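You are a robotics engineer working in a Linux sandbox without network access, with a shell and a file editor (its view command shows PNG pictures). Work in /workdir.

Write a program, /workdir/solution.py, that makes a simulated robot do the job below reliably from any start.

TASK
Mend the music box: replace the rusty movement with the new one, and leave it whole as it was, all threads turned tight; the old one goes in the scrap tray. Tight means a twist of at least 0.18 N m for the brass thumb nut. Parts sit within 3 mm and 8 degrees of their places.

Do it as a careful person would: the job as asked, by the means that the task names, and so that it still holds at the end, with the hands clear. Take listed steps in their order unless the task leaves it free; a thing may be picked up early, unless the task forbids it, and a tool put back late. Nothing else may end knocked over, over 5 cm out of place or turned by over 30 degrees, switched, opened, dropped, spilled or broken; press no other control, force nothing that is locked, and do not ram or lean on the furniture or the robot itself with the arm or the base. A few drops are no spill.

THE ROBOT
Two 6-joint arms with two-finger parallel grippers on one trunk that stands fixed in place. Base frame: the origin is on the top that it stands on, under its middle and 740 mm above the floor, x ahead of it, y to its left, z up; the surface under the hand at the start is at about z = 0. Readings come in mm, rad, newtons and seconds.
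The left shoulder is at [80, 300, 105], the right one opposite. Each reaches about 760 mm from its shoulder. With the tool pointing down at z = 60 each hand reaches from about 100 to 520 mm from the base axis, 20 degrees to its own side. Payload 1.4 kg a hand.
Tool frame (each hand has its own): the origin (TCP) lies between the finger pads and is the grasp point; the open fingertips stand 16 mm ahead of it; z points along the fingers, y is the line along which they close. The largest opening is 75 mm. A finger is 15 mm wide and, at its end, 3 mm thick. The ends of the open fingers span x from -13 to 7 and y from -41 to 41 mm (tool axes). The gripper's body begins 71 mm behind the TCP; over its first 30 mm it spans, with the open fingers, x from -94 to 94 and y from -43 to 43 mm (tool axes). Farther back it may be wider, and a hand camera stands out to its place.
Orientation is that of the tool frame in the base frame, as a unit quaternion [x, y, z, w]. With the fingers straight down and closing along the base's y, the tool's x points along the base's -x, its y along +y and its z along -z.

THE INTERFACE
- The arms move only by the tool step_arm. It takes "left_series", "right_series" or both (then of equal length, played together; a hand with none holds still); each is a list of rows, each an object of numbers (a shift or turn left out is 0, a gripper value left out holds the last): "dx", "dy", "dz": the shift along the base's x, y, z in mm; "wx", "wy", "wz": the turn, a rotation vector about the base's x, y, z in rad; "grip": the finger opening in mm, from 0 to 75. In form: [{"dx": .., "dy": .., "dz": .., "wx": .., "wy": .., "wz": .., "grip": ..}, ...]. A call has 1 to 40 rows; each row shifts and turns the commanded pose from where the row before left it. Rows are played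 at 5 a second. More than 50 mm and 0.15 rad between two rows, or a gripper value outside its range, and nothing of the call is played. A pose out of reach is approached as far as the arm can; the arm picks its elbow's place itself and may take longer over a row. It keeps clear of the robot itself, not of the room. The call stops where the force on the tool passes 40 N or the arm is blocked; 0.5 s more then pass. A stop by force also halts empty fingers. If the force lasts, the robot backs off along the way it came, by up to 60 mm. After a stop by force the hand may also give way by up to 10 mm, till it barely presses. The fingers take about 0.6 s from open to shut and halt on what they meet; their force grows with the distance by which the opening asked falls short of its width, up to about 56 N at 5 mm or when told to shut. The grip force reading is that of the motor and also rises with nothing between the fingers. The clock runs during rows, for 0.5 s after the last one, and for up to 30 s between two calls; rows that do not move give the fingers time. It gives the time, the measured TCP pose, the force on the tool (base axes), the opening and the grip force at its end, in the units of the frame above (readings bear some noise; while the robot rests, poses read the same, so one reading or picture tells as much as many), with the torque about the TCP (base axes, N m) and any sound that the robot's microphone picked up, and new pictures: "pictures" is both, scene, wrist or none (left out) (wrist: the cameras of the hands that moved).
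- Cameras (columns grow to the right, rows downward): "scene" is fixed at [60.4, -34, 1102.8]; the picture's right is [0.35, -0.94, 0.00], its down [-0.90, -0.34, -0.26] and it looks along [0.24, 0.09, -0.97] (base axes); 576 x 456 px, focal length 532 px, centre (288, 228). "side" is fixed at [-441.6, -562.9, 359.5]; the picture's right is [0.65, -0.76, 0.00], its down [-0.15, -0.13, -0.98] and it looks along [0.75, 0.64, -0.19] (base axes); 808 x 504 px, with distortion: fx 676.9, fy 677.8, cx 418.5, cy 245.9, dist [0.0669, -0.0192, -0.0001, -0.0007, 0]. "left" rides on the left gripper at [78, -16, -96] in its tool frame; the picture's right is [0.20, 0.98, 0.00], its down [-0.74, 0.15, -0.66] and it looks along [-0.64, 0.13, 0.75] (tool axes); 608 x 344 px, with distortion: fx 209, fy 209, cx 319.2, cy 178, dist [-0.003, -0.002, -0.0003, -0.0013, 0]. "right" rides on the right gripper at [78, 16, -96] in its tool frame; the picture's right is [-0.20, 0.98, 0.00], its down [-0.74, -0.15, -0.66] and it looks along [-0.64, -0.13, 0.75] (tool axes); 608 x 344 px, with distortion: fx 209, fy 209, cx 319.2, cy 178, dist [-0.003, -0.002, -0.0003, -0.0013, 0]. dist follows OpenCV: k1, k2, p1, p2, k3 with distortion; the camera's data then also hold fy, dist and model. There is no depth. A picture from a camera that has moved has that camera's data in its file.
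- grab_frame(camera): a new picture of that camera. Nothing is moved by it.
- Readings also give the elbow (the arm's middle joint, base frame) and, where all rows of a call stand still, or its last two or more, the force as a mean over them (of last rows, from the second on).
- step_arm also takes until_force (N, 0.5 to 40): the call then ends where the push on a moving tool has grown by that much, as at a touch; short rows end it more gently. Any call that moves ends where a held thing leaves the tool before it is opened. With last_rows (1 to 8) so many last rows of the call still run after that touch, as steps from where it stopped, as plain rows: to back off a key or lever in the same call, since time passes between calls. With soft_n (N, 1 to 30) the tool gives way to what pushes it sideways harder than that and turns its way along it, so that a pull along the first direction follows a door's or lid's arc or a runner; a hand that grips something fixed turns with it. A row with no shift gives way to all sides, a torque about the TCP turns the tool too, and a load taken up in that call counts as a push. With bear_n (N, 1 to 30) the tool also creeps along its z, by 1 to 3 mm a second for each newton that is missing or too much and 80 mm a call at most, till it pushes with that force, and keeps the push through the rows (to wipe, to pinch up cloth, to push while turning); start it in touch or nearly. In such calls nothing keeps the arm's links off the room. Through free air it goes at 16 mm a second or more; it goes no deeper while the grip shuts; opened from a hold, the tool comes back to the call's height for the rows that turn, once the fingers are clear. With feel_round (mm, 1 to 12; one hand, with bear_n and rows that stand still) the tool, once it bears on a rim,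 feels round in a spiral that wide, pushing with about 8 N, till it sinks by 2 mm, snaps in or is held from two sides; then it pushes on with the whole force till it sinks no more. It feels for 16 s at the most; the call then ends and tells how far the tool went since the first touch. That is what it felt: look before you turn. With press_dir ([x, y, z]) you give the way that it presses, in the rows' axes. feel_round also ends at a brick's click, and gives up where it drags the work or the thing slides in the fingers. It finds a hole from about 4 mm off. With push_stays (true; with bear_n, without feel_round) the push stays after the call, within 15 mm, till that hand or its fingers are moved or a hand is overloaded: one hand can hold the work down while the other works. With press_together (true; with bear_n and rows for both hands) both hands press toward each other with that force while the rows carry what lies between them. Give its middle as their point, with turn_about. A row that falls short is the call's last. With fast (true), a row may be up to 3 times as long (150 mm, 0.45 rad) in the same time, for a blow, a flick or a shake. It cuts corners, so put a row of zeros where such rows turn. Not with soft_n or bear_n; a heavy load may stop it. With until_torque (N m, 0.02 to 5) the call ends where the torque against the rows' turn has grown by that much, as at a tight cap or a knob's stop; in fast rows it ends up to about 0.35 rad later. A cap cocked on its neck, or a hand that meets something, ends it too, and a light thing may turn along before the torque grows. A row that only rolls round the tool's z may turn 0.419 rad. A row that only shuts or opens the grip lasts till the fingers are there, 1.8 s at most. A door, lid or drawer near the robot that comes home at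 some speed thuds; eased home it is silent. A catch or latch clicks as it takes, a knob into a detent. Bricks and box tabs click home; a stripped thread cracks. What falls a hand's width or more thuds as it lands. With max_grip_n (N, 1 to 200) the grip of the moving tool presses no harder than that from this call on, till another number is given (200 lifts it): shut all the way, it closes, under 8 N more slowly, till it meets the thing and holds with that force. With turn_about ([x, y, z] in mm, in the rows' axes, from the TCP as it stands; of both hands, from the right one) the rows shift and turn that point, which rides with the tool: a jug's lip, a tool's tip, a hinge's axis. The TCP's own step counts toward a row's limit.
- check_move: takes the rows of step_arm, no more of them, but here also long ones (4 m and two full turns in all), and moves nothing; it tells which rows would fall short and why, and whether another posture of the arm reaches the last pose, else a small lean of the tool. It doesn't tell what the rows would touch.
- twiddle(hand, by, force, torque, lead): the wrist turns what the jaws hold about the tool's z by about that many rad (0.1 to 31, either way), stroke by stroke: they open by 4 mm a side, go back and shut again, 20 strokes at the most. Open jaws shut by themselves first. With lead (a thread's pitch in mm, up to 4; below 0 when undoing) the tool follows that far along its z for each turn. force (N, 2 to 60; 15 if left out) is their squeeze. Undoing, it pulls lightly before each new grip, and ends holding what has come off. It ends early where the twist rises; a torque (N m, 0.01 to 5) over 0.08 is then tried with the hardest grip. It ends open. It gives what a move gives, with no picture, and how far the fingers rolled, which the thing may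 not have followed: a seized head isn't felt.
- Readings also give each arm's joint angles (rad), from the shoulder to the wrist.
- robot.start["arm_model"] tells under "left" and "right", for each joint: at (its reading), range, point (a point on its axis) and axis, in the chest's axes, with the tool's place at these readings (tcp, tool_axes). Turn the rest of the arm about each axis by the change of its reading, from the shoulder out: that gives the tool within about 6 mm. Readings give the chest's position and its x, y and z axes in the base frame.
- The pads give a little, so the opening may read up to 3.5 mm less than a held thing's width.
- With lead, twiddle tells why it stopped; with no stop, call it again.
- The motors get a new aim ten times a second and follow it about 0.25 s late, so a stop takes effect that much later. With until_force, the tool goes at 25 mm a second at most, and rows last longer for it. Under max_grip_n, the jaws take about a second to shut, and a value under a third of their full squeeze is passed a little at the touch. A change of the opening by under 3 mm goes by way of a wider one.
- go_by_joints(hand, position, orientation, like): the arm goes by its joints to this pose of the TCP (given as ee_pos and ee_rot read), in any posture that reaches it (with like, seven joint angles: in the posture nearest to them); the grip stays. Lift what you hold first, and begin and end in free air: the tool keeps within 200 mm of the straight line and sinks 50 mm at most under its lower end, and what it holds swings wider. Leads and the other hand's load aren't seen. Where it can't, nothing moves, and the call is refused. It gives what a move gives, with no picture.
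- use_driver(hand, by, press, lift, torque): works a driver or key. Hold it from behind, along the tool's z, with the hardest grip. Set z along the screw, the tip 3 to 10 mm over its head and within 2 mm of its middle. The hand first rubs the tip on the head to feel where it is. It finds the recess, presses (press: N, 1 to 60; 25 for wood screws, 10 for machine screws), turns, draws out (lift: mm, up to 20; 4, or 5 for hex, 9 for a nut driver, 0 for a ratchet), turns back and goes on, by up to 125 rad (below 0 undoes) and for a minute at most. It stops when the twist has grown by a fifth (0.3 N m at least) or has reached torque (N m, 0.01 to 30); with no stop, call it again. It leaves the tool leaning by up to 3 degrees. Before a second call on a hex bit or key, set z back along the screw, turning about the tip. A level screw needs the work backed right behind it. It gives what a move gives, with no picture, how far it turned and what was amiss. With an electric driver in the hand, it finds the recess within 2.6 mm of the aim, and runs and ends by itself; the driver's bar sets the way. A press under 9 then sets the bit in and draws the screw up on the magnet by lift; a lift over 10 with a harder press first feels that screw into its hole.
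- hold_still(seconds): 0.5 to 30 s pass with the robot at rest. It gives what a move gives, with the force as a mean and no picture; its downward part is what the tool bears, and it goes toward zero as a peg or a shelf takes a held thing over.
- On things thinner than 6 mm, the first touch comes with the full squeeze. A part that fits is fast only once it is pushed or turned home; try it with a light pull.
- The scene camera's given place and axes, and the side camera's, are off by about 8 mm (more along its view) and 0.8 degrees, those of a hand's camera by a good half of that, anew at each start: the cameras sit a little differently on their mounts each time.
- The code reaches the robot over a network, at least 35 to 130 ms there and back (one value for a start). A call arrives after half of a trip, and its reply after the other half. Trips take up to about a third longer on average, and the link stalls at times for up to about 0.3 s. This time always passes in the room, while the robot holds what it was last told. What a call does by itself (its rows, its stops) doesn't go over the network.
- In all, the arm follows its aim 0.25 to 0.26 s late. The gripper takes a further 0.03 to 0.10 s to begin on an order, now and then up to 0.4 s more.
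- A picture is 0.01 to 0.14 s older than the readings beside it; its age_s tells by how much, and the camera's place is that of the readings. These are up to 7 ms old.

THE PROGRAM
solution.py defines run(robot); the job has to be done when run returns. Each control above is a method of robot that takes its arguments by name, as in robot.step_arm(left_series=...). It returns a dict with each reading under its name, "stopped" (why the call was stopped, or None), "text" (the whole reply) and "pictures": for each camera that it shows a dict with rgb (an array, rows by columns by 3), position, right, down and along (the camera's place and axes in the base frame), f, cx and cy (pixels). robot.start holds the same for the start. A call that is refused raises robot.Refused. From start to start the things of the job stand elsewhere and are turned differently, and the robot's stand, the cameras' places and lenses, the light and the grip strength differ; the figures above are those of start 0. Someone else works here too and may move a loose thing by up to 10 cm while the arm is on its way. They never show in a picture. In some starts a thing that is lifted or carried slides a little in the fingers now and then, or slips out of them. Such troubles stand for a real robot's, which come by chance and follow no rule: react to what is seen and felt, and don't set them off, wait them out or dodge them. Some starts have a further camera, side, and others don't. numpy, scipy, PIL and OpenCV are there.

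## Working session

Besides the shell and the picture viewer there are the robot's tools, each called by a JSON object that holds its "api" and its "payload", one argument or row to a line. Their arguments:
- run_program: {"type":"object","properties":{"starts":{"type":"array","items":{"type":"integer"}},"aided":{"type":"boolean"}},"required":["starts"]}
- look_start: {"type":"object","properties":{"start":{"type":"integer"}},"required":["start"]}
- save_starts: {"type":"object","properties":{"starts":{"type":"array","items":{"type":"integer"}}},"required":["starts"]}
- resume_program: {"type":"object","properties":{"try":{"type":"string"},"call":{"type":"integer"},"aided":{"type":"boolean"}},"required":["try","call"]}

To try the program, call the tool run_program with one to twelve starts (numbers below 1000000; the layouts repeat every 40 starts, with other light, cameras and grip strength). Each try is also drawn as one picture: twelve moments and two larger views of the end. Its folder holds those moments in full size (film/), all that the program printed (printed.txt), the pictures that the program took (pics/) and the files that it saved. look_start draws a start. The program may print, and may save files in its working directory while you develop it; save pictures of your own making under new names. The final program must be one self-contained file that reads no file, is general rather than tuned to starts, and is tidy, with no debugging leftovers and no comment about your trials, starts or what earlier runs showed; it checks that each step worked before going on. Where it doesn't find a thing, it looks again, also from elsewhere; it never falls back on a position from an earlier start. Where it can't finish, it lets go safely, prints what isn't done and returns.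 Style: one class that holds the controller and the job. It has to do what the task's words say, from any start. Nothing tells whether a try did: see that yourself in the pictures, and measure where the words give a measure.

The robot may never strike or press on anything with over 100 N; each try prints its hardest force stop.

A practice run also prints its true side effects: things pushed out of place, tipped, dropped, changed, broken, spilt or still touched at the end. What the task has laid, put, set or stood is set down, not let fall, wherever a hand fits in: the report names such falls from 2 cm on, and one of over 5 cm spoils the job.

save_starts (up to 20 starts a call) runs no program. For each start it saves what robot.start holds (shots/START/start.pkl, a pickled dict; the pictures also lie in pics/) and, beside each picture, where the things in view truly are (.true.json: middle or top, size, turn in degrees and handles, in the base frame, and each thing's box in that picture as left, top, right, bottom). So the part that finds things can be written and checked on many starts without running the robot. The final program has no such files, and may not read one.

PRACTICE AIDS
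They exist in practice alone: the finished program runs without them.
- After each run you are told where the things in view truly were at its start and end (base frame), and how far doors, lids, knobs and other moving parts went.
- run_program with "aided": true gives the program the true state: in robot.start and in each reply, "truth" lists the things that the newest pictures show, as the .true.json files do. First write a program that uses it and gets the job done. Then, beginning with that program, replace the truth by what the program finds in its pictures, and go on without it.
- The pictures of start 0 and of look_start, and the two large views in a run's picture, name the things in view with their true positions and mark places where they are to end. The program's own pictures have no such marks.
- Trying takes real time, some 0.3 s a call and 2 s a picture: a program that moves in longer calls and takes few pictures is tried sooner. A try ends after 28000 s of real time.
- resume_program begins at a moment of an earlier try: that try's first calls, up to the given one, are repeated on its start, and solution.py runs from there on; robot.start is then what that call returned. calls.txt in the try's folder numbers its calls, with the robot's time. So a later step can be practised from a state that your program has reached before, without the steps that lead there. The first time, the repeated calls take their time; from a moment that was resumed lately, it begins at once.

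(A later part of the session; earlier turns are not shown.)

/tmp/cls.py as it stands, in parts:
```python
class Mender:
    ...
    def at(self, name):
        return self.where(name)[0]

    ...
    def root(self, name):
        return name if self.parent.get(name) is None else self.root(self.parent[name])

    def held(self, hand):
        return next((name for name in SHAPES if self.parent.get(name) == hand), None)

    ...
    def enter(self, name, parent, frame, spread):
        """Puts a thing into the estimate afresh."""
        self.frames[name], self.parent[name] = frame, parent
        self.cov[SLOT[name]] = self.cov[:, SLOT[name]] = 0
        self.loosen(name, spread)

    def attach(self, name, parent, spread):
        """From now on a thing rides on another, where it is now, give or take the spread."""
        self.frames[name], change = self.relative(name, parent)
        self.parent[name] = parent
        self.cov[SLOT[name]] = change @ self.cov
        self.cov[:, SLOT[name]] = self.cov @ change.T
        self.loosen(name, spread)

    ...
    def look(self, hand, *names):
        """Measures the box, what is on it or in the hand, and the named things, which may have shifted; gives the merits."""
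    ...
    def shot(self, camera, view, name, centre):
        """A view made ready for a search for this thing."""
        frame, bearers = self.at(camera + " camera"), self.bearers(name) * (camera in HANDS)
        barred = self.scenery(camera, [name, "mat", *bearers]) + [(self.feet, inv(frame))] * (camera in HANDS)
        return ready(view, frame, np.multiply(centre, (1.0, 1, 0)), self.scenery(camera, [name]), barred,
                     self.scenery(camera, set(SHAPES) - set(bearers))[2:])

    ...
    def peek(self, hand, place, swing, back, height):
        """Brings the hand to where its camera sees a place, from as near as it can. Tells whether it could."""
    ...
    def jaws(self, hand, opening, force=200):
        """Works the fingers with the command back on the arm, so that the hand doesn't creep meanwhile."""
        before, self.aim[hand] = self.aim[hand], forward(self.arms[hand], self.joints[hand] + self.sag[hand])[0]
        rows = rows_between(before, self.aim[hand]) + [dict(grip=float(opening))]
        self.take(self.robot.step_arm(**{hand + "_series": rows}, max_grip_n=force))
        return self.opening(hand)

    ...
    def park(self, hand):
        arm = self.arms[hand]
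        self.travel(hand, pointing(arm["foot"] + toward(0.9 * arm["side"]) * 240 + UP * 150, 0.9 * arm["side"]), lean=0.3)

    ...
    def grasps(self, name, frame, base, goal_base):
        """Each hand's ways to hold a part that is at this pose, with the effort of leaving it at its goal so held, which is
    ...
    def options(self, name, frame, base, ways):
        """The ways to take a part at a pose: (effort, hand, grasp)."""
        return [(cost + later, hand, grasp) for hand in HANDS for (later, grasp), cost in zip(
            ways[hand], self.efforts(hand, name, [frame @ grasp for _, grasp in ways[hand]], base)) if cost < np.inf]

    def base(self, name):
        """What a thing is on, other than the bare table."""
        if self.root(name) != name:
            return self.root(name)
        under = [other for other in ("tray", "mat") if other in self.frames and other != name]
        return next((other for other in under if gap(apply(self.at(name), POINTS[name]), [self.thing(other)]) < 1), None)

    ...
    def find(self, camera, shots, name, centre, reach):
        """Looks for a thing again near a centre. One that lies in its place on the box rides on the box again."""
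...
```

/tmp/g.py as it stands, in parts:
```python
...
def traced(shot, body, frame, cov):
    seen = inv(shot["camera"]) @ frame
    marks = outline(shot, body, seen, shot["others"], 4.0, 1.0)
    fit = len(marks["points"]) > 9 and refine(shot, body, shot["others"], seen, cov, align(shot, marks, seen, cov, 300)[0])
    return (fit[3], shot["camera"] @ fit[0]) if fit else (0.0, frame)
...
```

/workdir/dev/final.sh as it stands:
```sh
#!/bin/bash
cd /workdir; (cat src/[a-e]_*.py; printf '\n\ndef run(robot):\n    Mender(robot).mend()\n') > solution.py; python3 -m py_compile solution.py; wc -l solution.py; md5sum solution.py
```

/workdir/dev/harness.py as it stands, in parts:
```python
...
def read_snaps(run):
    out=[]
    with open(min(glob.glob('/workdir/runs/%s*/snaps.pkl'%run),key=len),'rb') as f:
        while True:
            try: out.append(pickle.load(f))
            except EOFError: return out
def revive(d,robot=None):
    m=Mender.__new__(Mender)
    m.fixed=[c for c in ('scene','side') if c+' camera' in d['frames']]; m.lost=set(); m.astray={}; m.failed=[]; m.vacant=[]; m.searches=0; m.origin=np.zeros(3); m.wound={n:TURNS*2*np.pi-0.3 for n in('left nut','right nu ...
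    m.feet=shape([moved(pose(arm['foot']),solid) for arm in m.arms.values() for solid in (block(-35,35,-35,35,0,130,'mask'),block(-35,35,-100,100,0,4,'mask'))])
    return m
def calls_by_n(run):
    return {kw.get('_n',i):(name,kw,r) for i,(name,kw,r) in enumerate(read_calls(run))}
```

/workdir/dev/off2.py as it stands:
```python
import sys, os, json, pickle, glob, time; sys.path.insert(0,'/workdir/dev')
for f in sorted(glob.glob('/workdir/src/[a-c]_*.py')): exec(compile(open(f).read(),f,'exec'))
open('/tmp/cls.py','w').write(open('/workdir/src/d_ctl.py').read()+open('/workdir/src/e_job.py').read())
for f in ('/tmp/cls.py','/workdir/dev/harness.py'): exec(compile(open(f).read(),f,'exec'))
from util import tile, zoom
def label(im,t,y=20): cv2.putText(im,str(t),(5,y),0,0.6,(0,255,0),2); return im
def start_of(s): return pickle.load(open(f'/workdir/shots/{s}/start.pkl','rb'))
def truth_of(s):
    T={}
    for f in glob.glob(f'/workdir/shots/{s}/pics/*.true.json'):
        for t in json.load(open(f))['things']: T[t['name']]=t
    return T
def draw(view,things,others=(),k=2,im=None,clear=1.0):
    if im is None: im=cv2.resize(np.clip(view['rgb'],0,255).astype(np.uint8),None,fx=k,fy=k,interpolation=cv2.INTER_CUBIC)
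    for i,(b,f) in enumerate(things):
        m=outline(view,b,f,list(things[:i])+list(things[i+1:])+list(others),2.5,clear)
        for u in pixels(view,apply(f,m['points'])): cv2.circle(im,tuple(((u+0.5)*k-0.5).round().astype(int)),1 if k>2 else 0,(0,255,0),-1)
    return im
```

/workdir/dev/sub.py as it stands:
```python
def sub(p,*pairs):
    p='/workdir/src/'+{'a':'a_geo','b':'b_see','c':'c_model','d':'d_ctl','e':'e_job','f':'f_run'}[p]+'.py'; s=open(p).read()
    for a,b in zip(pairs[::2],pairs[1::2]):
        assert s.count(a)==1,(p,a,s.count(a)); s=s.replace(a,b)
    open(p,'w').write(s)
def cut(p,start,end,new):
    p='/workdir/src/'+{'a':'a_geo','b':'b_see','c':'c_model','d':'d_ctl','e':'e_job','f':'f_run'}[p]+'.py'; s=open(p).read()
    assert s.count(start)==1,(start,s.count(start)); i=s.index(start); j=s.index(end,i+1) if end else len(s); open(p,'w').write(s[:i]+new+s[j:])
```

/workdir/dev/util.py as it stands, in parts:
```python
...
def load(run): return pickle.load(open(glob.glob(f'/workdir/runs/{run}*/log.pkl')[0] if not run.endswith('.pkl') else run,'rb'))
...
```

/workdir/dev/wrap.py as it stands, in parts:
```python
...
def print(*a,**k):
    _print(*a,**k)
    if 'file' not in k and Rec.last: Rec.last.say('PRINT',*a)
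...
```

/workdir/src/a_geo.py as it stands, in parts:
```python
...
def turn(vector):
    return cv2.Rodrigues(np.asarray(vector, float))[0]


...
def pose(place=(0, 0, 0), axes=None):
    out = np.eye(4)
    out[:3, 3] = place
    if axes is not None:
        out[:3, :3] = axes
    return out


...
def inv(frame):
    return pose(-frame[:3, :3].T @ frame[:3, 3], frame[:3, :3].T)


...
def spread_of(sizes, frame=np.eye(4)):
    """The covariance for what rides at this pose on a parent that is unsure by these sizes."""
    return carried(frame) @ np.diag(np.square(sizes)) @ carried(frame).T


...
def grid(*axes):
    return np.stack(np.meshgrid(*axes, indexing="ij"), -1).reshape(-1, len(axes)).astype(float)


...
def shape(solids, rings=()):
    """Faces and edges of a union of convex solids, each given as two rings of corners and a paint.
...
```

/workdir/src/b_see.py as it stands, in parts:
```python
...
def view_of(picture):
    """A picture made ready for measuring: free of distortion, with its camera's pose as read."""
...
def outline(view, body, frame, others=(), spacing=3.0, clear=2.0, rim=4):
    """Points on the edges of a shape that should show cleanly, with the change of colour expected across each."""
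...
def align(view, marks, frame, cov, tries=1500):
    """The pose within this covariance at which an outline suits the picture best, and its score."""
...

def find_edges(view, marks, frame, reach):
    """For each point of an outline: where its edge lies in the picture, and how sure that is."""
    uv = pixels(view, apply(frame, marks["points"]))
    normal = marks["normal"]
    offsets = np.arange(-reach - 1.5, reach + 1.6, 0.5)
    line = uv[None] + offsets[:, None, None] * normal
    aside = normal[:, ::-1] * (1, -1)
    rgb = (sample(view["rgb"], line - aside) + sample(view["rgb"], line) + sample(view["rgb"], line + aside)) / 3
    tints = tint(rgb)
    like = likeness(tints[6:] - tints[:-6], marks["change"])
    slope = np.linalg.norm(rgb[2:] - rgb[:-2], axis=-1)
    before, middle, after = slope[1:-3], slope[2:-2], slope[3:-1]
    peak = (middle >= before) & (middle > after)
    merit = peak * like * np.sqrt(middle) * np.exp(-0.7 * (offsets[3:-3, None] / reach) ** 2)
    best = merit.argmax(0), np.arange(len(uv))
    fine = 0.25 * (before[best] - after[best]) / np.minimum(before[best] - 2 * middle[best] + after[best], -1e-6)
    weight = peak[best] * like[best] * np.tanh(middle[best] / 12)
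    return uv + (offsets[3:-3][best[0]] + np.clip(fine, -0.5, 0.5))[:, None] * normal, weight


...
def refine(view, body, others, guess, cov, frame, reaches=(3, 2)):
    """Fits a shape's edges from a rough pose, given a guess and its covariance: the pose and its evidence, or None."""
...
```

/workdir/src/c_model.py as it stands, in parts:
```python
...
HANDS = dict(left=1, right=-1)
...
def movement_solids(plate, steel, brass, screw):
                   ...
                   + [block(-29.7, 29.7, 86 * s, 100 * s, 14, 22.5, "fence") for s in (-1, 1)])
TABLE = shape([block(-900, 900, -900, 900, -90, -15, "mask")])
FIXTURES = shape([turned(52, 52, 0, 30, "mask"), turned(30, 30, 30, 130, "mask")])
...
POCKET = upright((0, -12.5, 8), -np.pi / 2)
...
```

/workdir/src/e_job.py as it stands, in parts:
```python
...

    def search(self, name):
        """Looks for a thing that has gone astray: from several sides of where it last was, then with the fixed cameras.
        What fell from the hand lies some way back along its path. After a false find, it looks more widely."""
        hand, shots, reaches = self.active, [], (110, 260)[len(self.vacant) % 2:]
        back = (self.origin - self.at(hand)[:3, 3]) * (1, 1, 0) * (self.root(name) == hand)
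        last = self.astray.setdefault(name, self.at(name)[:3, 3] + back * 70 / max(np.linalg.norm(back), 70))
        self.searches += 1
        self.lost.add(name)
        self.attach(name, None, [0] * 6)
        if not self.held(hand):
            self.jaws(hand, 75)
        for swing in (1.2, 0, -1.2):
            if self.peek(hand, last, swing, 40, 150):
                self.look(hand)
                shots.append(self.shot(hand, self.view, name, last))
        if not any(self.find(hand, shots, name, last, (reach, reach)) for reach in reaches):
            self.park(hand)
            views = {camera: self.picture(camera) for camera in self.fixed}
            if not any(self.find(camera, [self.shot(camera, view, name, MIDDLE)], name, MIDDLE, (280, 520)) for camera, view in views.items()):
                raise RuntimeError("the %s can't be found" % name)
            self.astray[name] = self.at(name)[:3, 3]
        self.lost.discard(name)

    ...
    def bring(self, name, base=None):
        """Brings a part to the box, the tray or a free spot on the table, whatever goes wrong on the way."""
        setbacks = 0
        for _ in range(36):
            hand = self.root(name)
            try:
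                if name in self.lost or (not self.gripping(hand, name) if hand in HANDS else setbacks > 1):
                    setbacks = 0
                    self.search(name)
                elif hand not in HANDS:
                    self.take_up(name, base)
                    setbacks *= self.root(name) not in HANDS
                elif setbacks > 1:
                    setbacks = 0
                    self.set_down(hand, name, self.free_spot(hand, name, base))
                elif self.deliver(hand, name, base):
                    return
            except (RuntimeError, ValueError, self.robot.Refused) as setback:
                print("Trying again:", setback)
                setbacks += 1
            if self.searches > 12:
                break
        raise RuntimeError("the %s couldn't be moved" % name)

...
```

```bash
cd /workdir; export OMP_NUM_THREADS=1 OPENBLAS_NUM_THREADS=1; python3 - <<'E'
exec(open('dev/sub.py').read())
sub('b','''def find_edges(view, marks, frame, reach):''','''def traced(view, body, frame):
    """How well the edges alone bear out a shape near a pose."""
    seen, cov = inv(view["camera"]) @ frame, spread_of([1.5, 1, 1.5, 0.04, 0.04, 0.04])
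    marks = outline(view, body, seen, view["others"], 4.0, 1.0)
    fit = len(marks["points"]) > 9 and refine(view, body, view["others"], seen, cov, align(view, marks, seen, cov, 200)[0])
    return fit[3] if fit else 0.0


def find_edges(view, marks, frame, reach):''')
sub('c','''TABLE = shape(''','''RUSTY_SPINDLE = shape(movement_solids("rust", "rust", "rust", "rust")[1:4])
TABLE = shape(''')
cut('e','''    def search(self, name):''','''        if not any(self.find(hand, shots, name, last''','''    def shots_round(self, hand, name, place):
        """Views of a place from three sides. The hand withdraws from a side to which the robot won't let it come."""
        shots = []
        for swing in (1.2, 0, -1.2):
            try:
                if self.peek(hand, place, swing, 40, 150):
                    self.look(hand)
                    shots.append(self.shot(hand, self.view, name, place))
            except RuntimeError as setback:
                print("Trying again:", setback)
                self.park(hand)
        return shots

    def fell_back(self, name, shots):
        """Whether the rusty movement lies in the dark case again, where only its spindle shows well."""
        def lying(across, along, tip):
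            return pose((across, along, 3)) @ POCKET @ pose(axes=turn((0, tip, 0)))

        ways, case = grid((-3, 0, 3), np.arange(-20, 49, 4), (-0.14, 0, 0.14)), self.at("case")
        merits = np.array([sum(traced(shot, RUSTY_SPINDLE, case @ lying(*way)) for shot in shots) / max(len(shots), 2) for way in ways])
        if merits.max() < 0.17:
            return False
        best = np.average(ways, 0, np.maximum(merits - 0.85 * merits.max(), 0))
        self.enter(name, "case", lying(*best), [2, 1.5, 1.5, 0.04, 0.04, 0.05])
        return True

    def search(self, name):
        """Looks for a thing that has gone astray: from several sides of where it last was, then with the fixed cameras.
        What fell from the hand lies some way back along its path. After a false find, it looks more widely."""
        hand, reaches = self.active, (110, 260)[len(self.vacant) % 2:]
        back = (self.origin - self.at(hand)[:3, 3]) * (1, 1, 0) * (self.root(name) == hand)
        last = self.astray.setdefault(name, self.at(name)[:3, 3] + back * 70 / max(np.linalg.norm(back), 70))
        self.searches += 1
        self.lost.add(name)
        self.attach(name, None, [0] * 6)
        if not self.held(hand):
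            self.jaws(hand, 75)
        if name == "rusty movement" and self.searches % 3 and self.fell_back(name, self.shots_round(hand, name, self.at("case")[:3, 3])):
            return self.lost.discard(name)
        shots = self.shots_round(hand, name, last)
''')
sub('e','if self.searches > 12:','if self.searches > 9:')
E
cat > /tmp/h.py <<'E'
exec(open('/workdir/dev/off2.py').read())
keep=pickle.load(open('/tmp/rusty.pkl','rb')); name='rusty movement'
_avg=np.average
def avg(w,a,k): print('  best merit %.2f'%(k.max()/0.15),_avg(w,a,k)); return _avg(w,a,k)
np.average=avg
for ks,true in (((424,426,428),0),((520,522,524),18),((687,689,691),48))[int(sys.argv[1])::2]:
    shots=[]
    for k in ks:
        d,c=keep[k]; m=revive(pickle.loads(pickle.dumps(d))); shots.append(m.shot('left',view_of(c[2]['pictures']['left']),name,m.astray[name]))
    t=time.process_time(); r=m.fell_back(name,shots); print(true,r,m.at(name)[:3,3]-m.at('case')[:3,3],'cpu %.0f'%(time.process_time()-t),flush=True)
    if r:
        o=m.options(name,m.at(name),m.base(name),m.grasps(name,m.at(name),m.base(name),'tray')); print('  options',len(o),min(x[0] for x in o))
if sys.argv[1]=='1':
    n=0
    for run in sorted(glob.glob('/workdir/runs/036_start2*'))[:3]:
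        run=os.path.basename(run); S=read_snaps(run); a=[s[0] for s in S if s[1]=='step 7'][0]; C=calls_by_n(run); shots=[]
        for k,tag,d in S:
            if k>=a and tag=='look' and d['parent']['new movement'] in HANDS and len(shots)<2:
                m=revive(d); h=C[k][1]['camera']; p=m.at(h)[:3,3]-m.at('case')[:3,3]
                if np.hypot(*p[:2])<160: shots.append(m.shot(h,view_of(C[k][2]['pictures'][h]),name,m.at('case')[:3,3]))
        print('empty case',run,len(shots),m.fell_back(name,shots),flush=True)
E
(timeout 60 python3 /tmp/h.py 0 > /tmp/ga.txt 2>&1 & timeout 60 python3 /tmp/h.py 1 > /tmp/gb.txt 2>&1; wait); cat /tmp/ga.txt /tmp/gb.txt; dev/final.sh
```

```text
  best merit 0.30 [-0.8  0.   0. ]
0 True [ -0.44 -12.51  11.  ] cpu 5
  options 34 1.784935454015519
  best merit 0.30 [ 1.79 40.   -0.14]
48 True [ 1.32 27.53 10.99] cpu 5
  options 22 4.235364241893163
  best merit 0.23 [ 3.   18.74  0.08]
18 True [ 2.98  6.29 10.98] cpu 5
  options 33 1.9016345925640326
empty case 036_start20 2 False
  best merit 0.22 [  3. -12.   0.]
empty case 036_start21 2 True
empty case 036_start22 2 False
1780 solution.py
e400ada19d248c009bab323b932b8a15  solution.py
```

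```bash
cd /workdir; grep -n -A24 "def search" solution.py; cp -r src dev/old/src_046; cp solution.py dev/old/final_046.py; grep -c "truth\|pickle\|open(" solution.py; tail -4 solution.py; ls runs | grep -c "start50[0-9][0-9]"
```

```text
1351:    def search(self, name):
1352-        """Looks for a thing that has gone astray: from several sides of where it last was, then with the fixed cameras.
1353-        What fell from the hand lies some way back along its path. After a false find, it looks more widely."""
1354-        hand, reaches = self.active, (110, 260)[len(self.vacant) % 2:]
1355-        back = (self.origin - self.at(hand)[:3, 3]) * (1, 1, 0) * (self.root(name) == hand)
1356-        last = self.astray.setdefault(name, self.at(name)[:3, 3] + back * 70 / max(np.linalg.norm(back), 70))
1357-        self.searches += 1
1358-        self.lost.add(name)
1359-        self.attach(name, None, [0] * 6)
1360-        if not self.held(hand):
1361-            self.jaws(hand, 75)
1362-        if name == "rusty movement" and self.searches % 3 and self.fell_back(name, self.shots_round(hand, name, self.at("case")[:3, 3])):
1363-            return self.lost.discard(name)
1364-        shots = self.shots_round(hand, name, last)
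1365-        if not any(self.find(hand, shots, name, last, (reach, reach)) for reach in reaches):
1366-            self.park(hand)
1367-            views = {camera: self.picture(camera) for camera in self.fixed}
1368-            if not any(self.find(camera, [self.shot(camera, view, name, MIDDLE)], name, MIDDLE, (280, 520)) for camera, view in views.items()):
1369-                raise RuntimeError("the %s can't be found" % name)
1370-            self.astray[name] = self.at(name)[:3, 3]
1371-        self.lost.discard(name)
1372-
1373-    # ------------------------------------------------------------ taking and leaving parts
1374-
1375-    def above(self, name):
0


def run(robot):
    Mender(robot).mend()
0
```

{"api": "run_program", "payload": {
  "starts": [5015,5022,5032,5034,5035,5036,5037,5039,5001,5004]
}}

```text
start 5015: the program ran to its end; ended at 971 s after 497 calls; force stops 0; side effects: none; picture: runs/046_start5015/film.png
truly, at the start (base frame, mm): new movement middle [25.0, -146.0, 42.0], turned -98.0 degrees; pale wooden cover middle [190.0, 30.0, 58.0], turned -90.0 degrees; silver ring dish middle [190.0, 30.0, 70.0], turned -90.0 degrees; pink ring cone middle [190.0, 30.0, 103.0], turned -90.0 degrees; brass thumb nut middle [190.0, 97.0, 69.0], turned -90.0 degrees; brass thumb nut middle [190.0, -37.0, 69.0], turned -90.0 degrees; music scrap top [192.0, -232.0, 4.0], turned -89.0 degrees; scrap tray middle [192.0, -232.0, 11.0], turned -89.0 degrees; leaflet middle [463.0, 86.0, 133.0], turned -96.0 degrees; music box case middle [190.0, 30.0, 44.0], turned -90.0 degrees; blue parts mat middle [64.0, -172.0, 2.0], turned -99.0 degrees
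truly, at the end (base frame, mm): new movement middle [190.0, 17.0, 59.0], turned -90.0 degrees; pale wooden cover middle [190.0, 30.0, 58.0], turned -90.0 degrees; silver ring dish middle [190.0, 29.0, 70.0], turned -90.0 degrees; pink ring cone middle [190.0, 29.0, 103.0], turned -90.0 degrees; brass thumb nut middle [191.0, 97.0, 69.0], turned -6.0 degrees; brass thumb nut middle [190.0, -37.0, 69.0], turned -136.0 degrees; rusty movement middle [192.0, -233.0, 41.0], turned -179.0 degrees; music scrap top [192.0, -232.0, 4.0], turned -89.0 degrees; scrap tray middle [192.0, -232.0, 11.0], turned -89.0 degrees; blue parts mat middle [64.0, -172.0, 3.0], turned -99.0 degrees; white stock tub middle [518.0, -794.0, 35.0], turned -90.0 degrees
The music box is mended.

start 5022: the program ran to its end; ended at 928 s after 474 calls; force stops 0; side effects: none; picture: runs/046_start5022/film.png
truly, at the start (base frame, mm): new movement middle [120.0, -25.0, 37.0], turned -139.0 degrees; pale wooden cover middle [340.0, 80.0, 58.0], turned -90.0 degrees; silver ring dish middle [340.0, 80.0, 70.0], turned -90.0 degrees; pink ring cone middle [340.0, 80.0, 103.0], turned -90.0 degrees; brass thumb nut middle [340.0, 147.0, 69.0], turned -90.0 degrees; brass thumb nut middle [340.0, 13.0, 69.0], turned -90.0 degrees; music scrap top [421.0, -159.0, 4.0], turned -97.0 degrees; scrap tray middle [421.0, -159.0, 11.0], turned -97.0 degrees; blue parts mat middle [290.0, -130.0, 3.0], turned -90.0 degrees; music box case middle [340.0, 80.0, 44.0], turned -90.0 degrees; leaflet middle [599.0, 34.0, 133.0], turned -91.0 degrees
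truly, at the end (base frame, mm): new movement middle [340.0, 66.0, 59.0], turned -91.0 degrees; pale wooden cover middle [339.0, 80.0, 58.0], turned -91.0 degrees; silver ring dish middle [340.0, 79.0, 69.0], turned -92.0 degrees; pink ring cone middle [340.0, 79.0, 103.0], turned -93.0 degrees; brass thumb nut middle [341.0, 147.0, 69.0], turned -64.0 degrees; brass thumb nut middle [339.0, 13.0, 69.0], turned -88.0 degrees; rusty movement middle [420.0, -161.0, 41.0], turned -97.0 degrees; music scrap top [421.0, -159.0, 4.0], turned -97.0 degrees; blue parts mat middle [290.0, -130.0, 3.0], turned -90.0 degrees; scrap tray middle [421.0, -159.0, 11.0], turned -97.0 degrees; music box case middle [340.0, 80.0, 44.0], turned -91.0 degrees
The music box is mended.

start 5032: the program ran to its end; ended at 942 s after 485 calls; force stops 0; side effects: none; picture: runs/046_start5032/film.png
truly, at the start (base frame, mm): new movement middle [143.0, -134.0, 42.0], turned -159.0 degrees; pale wooden cover middle [190.0, 30.0, 58.0], turned -90.0 degrees; silver ring dish middle [190.0, 30.0, 70.0], turned -90.0 degrees; pink ring cone middle [190.0, 30.0, 103.0], turned -90.0 degrees; brass thumb nut middle [190.0, 97.0, 69.0], turned -90.0 degrees; brass thumb nut middle [190.0, -37.0, 69.0], turned -90.0 degrees; music scrap top [284.0, -237.0, 4.0], turned -105.0 degrees; scrap tray middle [284.0, -237.0, 11.0], turned -105.0 degrees; leaflet middle [475.0, 66.0, 133.0], turned -90.0 degrees; music box case middle [190.0, 30.0, 44.0], turned -90.0 degrees; blue parts mat middle [128.0, -154.0, 2.0], turned -106.0 degrees
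truly, at the end (base frame, mm): new movement middle [190.0, 16.0, 59.0], turned -91.0 degrees; pale wooden cover middle [190.0, 30.0, 58.0], turned -91.0 degrees; silver ring dish middle [190.0, 29.0, 69.0], turned -89.0 degrees; pink ring cone middle [190.0, 29.0, 103.0], turned -90.0 degrees; brass thumb nut middle [191.0, 97.0, 69.0], turned -122.0 degrees; brass thumb nut middle [189.0, -37.0, 69.0], turned -152.0 degrees; rusty movement middle [283.0, -237.0, 41.0], turned -107.0 degrees; music scrap top [284.0, -237.0, 4.0], turned -105.0 degrees; scrap tray middle [284.0, -237.0, 11.0], turned -105.0 degrees; blue parts mat middle [128.0, -154.0, 3.0], turned -106.0 degrees
The music box is mended.

start 5034: the program ran to its end; ended at 939 s after 477 calls; force stops 0; side effects: none; picture: runs/046_start5034/film.png
truly, at the start (base frame, mm): new movement middle [262.0, -132.0, 42.0], turned -28.0 degrees; pale wooden cover middle [340.0, 80.0, 58.0], turned -90.0 degrees; silver ring dish middle [340.0, 80.0, 70.0], turned -90.0 degrees; pink ring cone middle [340.0, 80.0, 103.0], turned -90.0 degrees; brass thumb nut middle [340.0, 147.0, 69.0], turned -90.0 degrees; brass thumb nut middle [340.0, 13.0, 69.0], turned -90.0 degrees; music scrap top [411.0, -194.0, 4.0], turned -74.0 degrees; scrap tray middle [411.0, -194.0, 11.0], turned -74.0 degrees; leaflet middle [589.0, 194.0, 133.0], turned -99.0 degrees; music box case middle [340.0, 80.0, 44.0], turned -90.0 degrees; blue parts mat middle [273.0, -118.0, 2.0], turned -96.0 degrees
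truly, at the end (base frame, mm): new movement middle [340.0, 67.0, 59.0], turned -90.0 degrees; pale wooden cover middle [339.0, 80.0, 58.0], turned -90.0 degrees; silver ring dish middle [340.0, 80.0, 69.0], turned -92.0 degrees; pink ring cone middle [340.0, 80.0, 103.0], turned -91.0 degrees; brass thumb nut middle [341.0, 147.0, 69.0], turned -67.0 degrees; brass thumb nut middle [340.0, 13.0, 69.0], turned -138.0 degrees; rusty movement middle [411.0, -194.0, 41.0], turned -164.0 degrees; music scrap top [411.0, -194.0, 4.0], turned -74.0 degrees; scrap tray middle [411.0, -194.0, 11.0], turned -74.0 degrees; blue parts mat middle [273.0, -118.0, 3.0], turned -96.0 degrees; music box case middle [340.0, 80.0, 44.0], turned -90.0 degrees
The music box is mended.

start 5035: the program ran to its end; ended at 978 s after 481 calls; force stops 0; side effects: none; picture: runs/046_start5035/film.png
truly, at the start (base frame, mm): new movement middle [398.0, 19.0, 37.0], turned 165.0 degrees; pale wooden cover middle [290.0, 80.0, 58.0], turned -90.0 degrees; silver ring dish middle [290.0, 80.0, 70.0], turned -90.0 degrees; pink ring cone middle [290.0, 80.0, 103.0], turned -90.0 degrees; brass thumb nut middle [290.0, 147.0, 69.0], turned -90.0 degrees; brass thumb nut middle [290.0, 13.0, 69.0], turned -90.0 degrees; music scrap top [361.0, -194.0, 4.0], turned -92.0 degrees; scrap tray middle [361.0, -194.0, 11.0], turned -92.0 degrees; music box case middle [290.0, 80.0, 44.0], turned -90.0 degrees; blue parts mat middle [240.0, -130.0, 3.0], turned -90.0 degrees; leaflet middle [564.0, 66.0, 133.0], turned -88.0 degrees
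truly, at the end (base frame, mm): new movement middle [290.0, 67.0, 59.0], turned -91.0 degrees; pale wooden cover middle [290.0, 79.0, 58.0], turned -90.0 degrees; silver ring dish middle [291.0, 80.0, 69.0], turned -90.0 degrees; pink ring cone middle [291.0, 80.0, 103.0], turned -90.0 degrees; brass thumb nut middle [291.0, 147.0, 69.0], turned -71.0 degrees; brass thumb nut middle [289.0, 13.0, 69.0], turned -39.0 degrees; rusty movement middle [359.0, -195.0, 41.0], turned 178.0 degrees; music scrap top [361.0, -194.0, 4.0], turned -92.0 degrees; scrap tray middle [361.0, -194.0, 11.0], turned -92.0 degrees; blue parts mat middle [240.0, -130.0, 3.0], turned -90.0 degrees; music box case middle [290.0, 80.0, 44.0], turned -91.0 degrees
The music box is mended.

start 5036: the program ran to its end; ended at 988 s after 497 calls; force stops 0; side effects: none; picture: runs/046_start5036/film.png
truly, at the start (base frame, mm): new movement middle [195.0, 51.0, 42.0], turned 111.0 degrees; pale wooden cover middle [340.0, 180.0, 58.0], turned -90.0 degrees; silver ring dish middle [340.0, 180.0, 70.0], turned -90.0 degrees; pink ring cone middle [340.0, 180.0, 103.0], turned -90.0 degrees; brass thumb nut middle [340.0, 247.0, 69.0], turned -90.0 degrees; brass thumb nut middle [340.0, 113.0, 69.0], turned -90.0 degrees; music scrap top [430.0, -83.0, 4.0], turned -121.0 degrees; music box case middle [340.0, 180.0, 44.0], turned -90.0 degrees; leaflet middle [591.0, 263.0, 133.0], turned -78.0 degrees; scrap tray middle [430.0, -83.0, 11.0], turned -121.0 degrees; blue parts mat middle [214.0, 72.0, 2.0], turned -74.0 degrees
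truly, at the end (base frame, mm): new movement middle [340.0, 167.0, 59.0], turned -90.0 degrees; pale wooden cover middle [340.0, 180.0, 58.0], turned -91.0 degrees; silver ring dish middle [340.0, 179.0, 69.0], turned -92.0 degrees; pink ring cone middle [340.0, 179.0, 103.0], turned -91.0 degrees; brass thumb nut middle [341.0, 247.0, 69.0], turned -70.0 degrees; brass thumb nut middle [339.0, 113.0, 69.0], turned -149.0 degrees; rusty movement middle [429.0, -84.0, 41.0], turned -32.0 degrees; music scrap top [430.0, -83.0, 4.0], turned -121.0 degrees; music box case middle [340.0, 180.0, 44.0], turned -91.0 degrees; blue parts mat middle [214.0, 72.0, 3.0], turned -74.0 degrees; leaflet middle [591.0, 263.0, 133.0], turned -78.0 degrees
The music box is mended.

start 5037: the program ran to its end; ended at 980 s after 506 calls; force stops 0; side effects: none; picture: runs/046_start5037/film.png
truly, at the start (base frame, mm): new movement middle [159.0, -112.0, 37.0], turned -63.0 degrees; pale wooden cover middle [340.0, 30.0, 58.0], turned -90.0 degrees; silver ring dish middle [340.0, 30.0, 70.0], turned -90.0 degrees; pink ring cone middle [340.0, 30.0, 103.0], turned -90.0 degrees; brass thumb nut middle [340.0, 97.0, 69.0], turned -90.0 degrees; brass thumb nut middle [340.0, -37.0, 69.0], turned -90.0 degrees; music scrap top [430.0, -181.0, 4.0], turned -78.0 degrees; scrap tray middle [430.0, -181.0, 11.0], turned -78.0 degrees; blue parts mat middle [290.0, -180.0, 3.0], turned -90.0 degrees; music box case middle [340.0, 30.0, 44.0], turned -90.0 degrees; leaflet middle [617.0, -19.0, 133.0], turned -89.0 degrees
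truly, at the end (base frame, mm): new movement middle [340.0, 16.0, 59.0], turned -90.0 degrees; pale wooden cover middle [339.0, 29.0, 58.0], turned -90.0 degrees; silver ring dish middle [339.0, 29.0, 70.0], turned -91.0 degrees; pink ring cone middle [339.0, 29.0, 103.0], turned -90.0 degrees; brass thumb nut middle [341.0, 97.0, 69.0], turned -85.0 degrees; brass thumb nut middle [339.0, -37.0, 69.0], turned 14.0 degrees; rusty movement middle [431.0, -182.0, 41.0], turned -78.0 degrees; music scrap top [430.0, -181.0, 4.0], turned -78.0 degrees; blue parts mat middle [290.0, -180.0, 3.0], turned -90.0 degrees; scrap tray middle [430.0, -181.0, 11.0], turned -78.0 degrees
The music box is mended.

start 5039: the program ran to its end; ended at 1002 s after 495 calls; force stops 0; side effects: none; picture: runs/046_start5039/film.png
truly, at the start (base frame, mm): new movement middle [175.0, -67.0, 37.0], turned 132.0 degrees; pale wooden cover middle [340.0, -20.0, 58.0], turned -90.0 degrees; silver ring dish middle [340.0, -20.0, 70.0], turned -90.0 degrees; pink ring cone middle [340.0, -20.0, 103.0], turned -90.0 degrees; brass thumb nut middle [340.0, 47.0, 69.0], turned -90.0 degrees; brass thumb nut middle [340.0, -87.0, 69.0], turned -90.0 degrees; music scrap top [433.0, -267.0, 4.0], turned -83.0 degrees; scrap tray middle [433.0, -267.0, 11.0], turned -83.0 degrees; blue parts mat middle [290.0, -230.0, 3.0], turned -90.0 degrees; music box case middle [340.0, -20.0, 44.0], turned -90.0 degrees; leaflet middle [622.0, -59.0, 133.0], turned -88.0 degrees
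truly, at the end (base frame, mm): new movement middle [340.0, -33.0, 59.0], turned -91.0 degrees; pale wooden cover middle [339.0, -20.0, 58.0], turned -91.0 degrees; silver ring dish middle [341.0, -21.0, 70.0], turned -92.0 degrees; pink ring cone middle [341.0, -20.0, 103.0], turned -89.0 degrees; brass thumb nut middle [341.0, 47.0, 69.0], turned -71.0 degrees; brass thumb nut middle [339.0, -87.0, 69.0], turned -32.0 degrees; rusty movement middle [432.0, -269.0, 41.0], turned -82.0 degrees; music scrap top [433.0, -267.0, 4.0], turned -83.0 degrees; blue parts mat middle [290.0, -230.0, 3.0], turned -90.0 degrees; scrap tray middle [433.0, -267.0, 11.0], turned -83.0 degrees
The music box is mended.

start 5001: the program ran to its end; ended at 1023 s after 499 calls; force stops 0; side effects: none; picture: runs/046_start5001/film.png
truly, at the start (base frame, mm): new movement middle [396.0, 172.0, 37.0], turned 34.0 degrees; pale wooden cover middle [290.0, 130.0, 58.0], turned -90.0 degrees; silver ring dish middle [290.0, 130.0, 70.0], turned -90.0 degrees; pink ring cone middle [290.0, 130.0, 103.0], turned -90.0 degrees; brass thumb nut middle [290.0, 197.0, 69.0], turned -90.0 degrees; brass thumb nut middle [290.0, 63.0, 69.0], turned -90.0 degrees; music scrap top [357.0, -147.0, 4.0], turned -92.0 degrees; scrap tray middle [357.0, -147.0, 11.0], turned -92.0 degrees; music box case middle [290.0, 130.0, 44.0], turned -90.0 degrees; leaflet middle [567.0, 155.0, 133.0], turned -88.0 degrees; blue parts mat middle [240.0, -80.0, 3.0], turned -90.0 degrees
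truly, at the end (base frame, mm): new movement middle [290.0, 117.0, 59.0], turned -90.0 degrees; pale wooden cover middle [290.0, 130.0, 58.0], turned -91.0 degrees; silver ring dish middle [289.0, 130.0, 69.0], turned -94.0 degrees; pink ring cone middle [289.0, 130.0, 103.0], turned -91.0 degrees; brass thumb nut middle [291.0, 197.0, 69.0], turned -87.0 degrees; brass thumb nut middle [289.0, 63.0, 69.0], turned -117.0 degrees; rusty movement middle [356.0, -149.0, 41.0], turned 178.0 degrees; music scrap top [357.0, -147.0, 4.0], turned -92.0 degrees; music box case middle [290.0, 130.0, 44.0], turned -91.0 degrees; scrap tray middle [357.0, -147.0, 11.0], turned -92.0 degrees; blue parts mat middle [240.0, -80.0, 3.0], turned -90.0 degrees
Trying again: a move ended early: stopped in row 8 (left hand): the held thing left the tool; the commanded pose is now the measured one
The music box is mended.

start 5004: the program ran to its end; ended at 1408 s after 440 calls; force stops 0; side effects: none; picture: runs/046_start5004/film.png
truly, at the start (base frame, mm): new movement middle [217.0, 73.0, 37.0], turned 8.0 degrees; pale wooden cover middle [340.0, 30.0, 58.0], turned -90.0 degrees; silver ring dish middle [340.0, 30.0, 70.0], turned -90.0 degrees; pink ring cone middle [340.0, 30.0, 103.0], turned -90.0 degrees; brass thumb nut middle [340.0, 97.0, 69.0], turned -90.0 degrees; brass thumb nut middle [340.0, -37.0, 69.0], turned -90.0 degrees; music scrap top [492.0, -212.0, 4.0], turned -102.0 degrees; scrap tray middle [492.0, -212.0, 11.0], turned -102.0 degrees; leaflet middle [532.0, 152.0, 133.0], turned -84.0 degrees; blue parts mat middle [290.0, -180.0, 3.0], turned -90.0 degrees; music box case middle [340.0, 30.0, 44.0], turned -90.0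 degrees
truly, at the end (base frame, mm): new movement middle [217.0, 73.0, 37.0], turned 8.0 degrees; pale wooden cover middle [341.0, 29.0, 58.0], turned -90.0 degrees; silver ring dish middle [264.0, 219.0, 6.0], turned -67.0 degrees; pink ring cone middle [338.0, 220.0, 28.0], turned 135.0 degrees; brass thumb nut middle [313.0, 293.0, 7.0], turned -35.0 degrees; brass thumb nut middle [339.0, 374.0, 7.0], turned 119.0 degrees; rusty movement middle [341.0, 17.0, 59.0], turned -90.0 degrees; music scrap top [492.0, -212.0, 4.0], turned -102.0 degrees; blue parts mat middle [290.0, -180.0, 3.0], turned -90.0 degrees; scrap tray middle [492.0, -212.0, 11.0], turned -102.0 degrees
Trying again: a move ended early: stopped in row 7 (right hand): the held thing left the tool; the commanded pose is now the measured one
Stopped, as the right nut couldn't be moved. Not done: take off the right nut; take off the cover; scrap the rusty movement; fit the new movement; fit the cover; fit the right nut; tighten the right nut; fit the left nut; tighten the left nut; fit the dish; fit the cone; clear the hands.
```

View /workdir/runs/046_start5004/film.png

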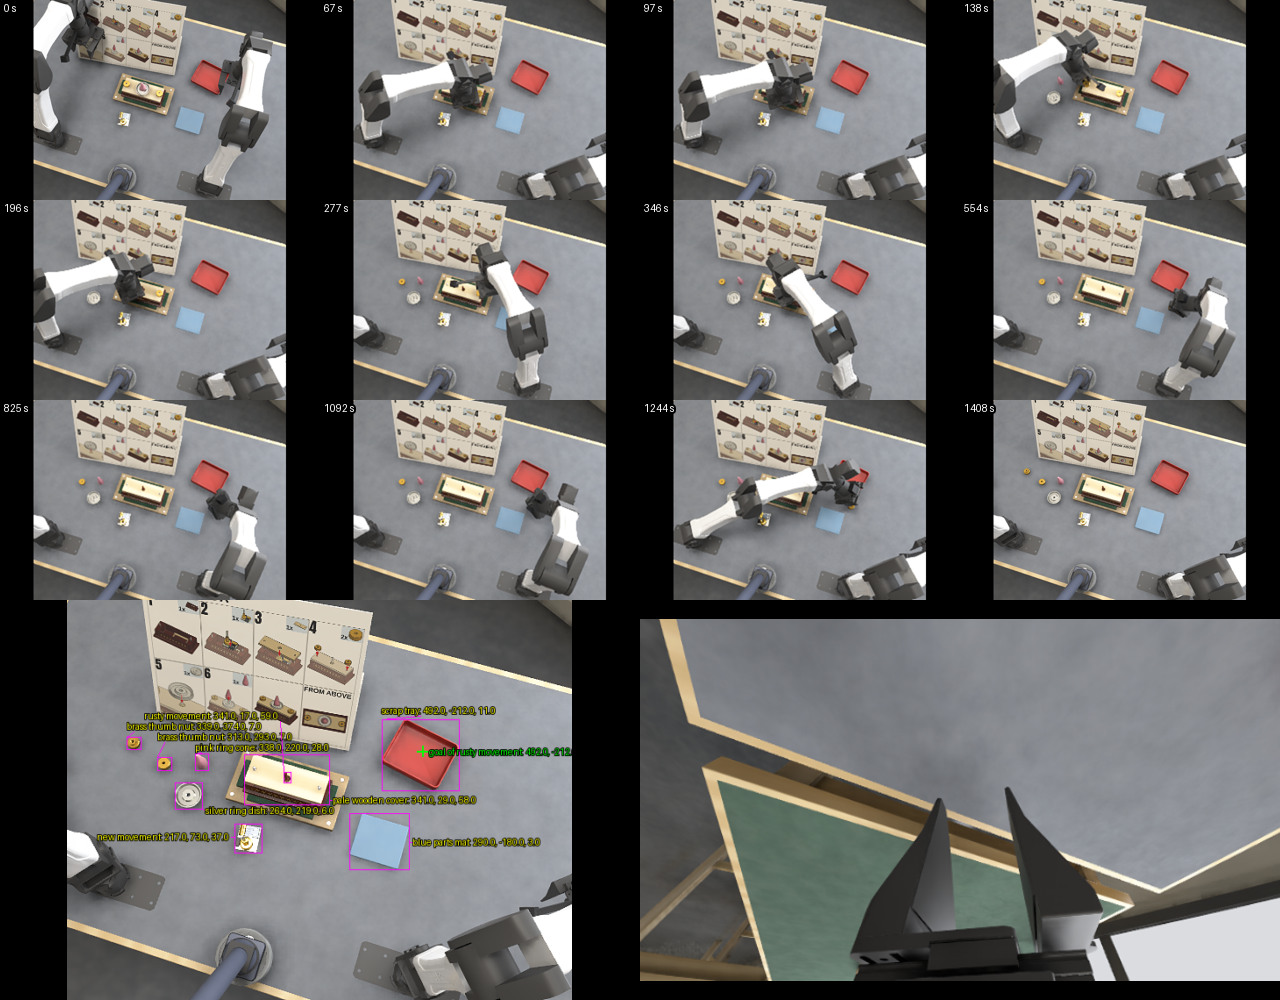

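```bash
cd /workdir; md5sum solution.py runs/046_start5004/solution.py dev/old/final_046.py
```

```text
e400ada19d248c009bab323b932b8a15  solution.py
e400ada19d248c009bab323b932b8a15  runs/046_start5004/solution.py
e400ada19d248c009bab323b932b8a15  dev/old/final_046.py
```

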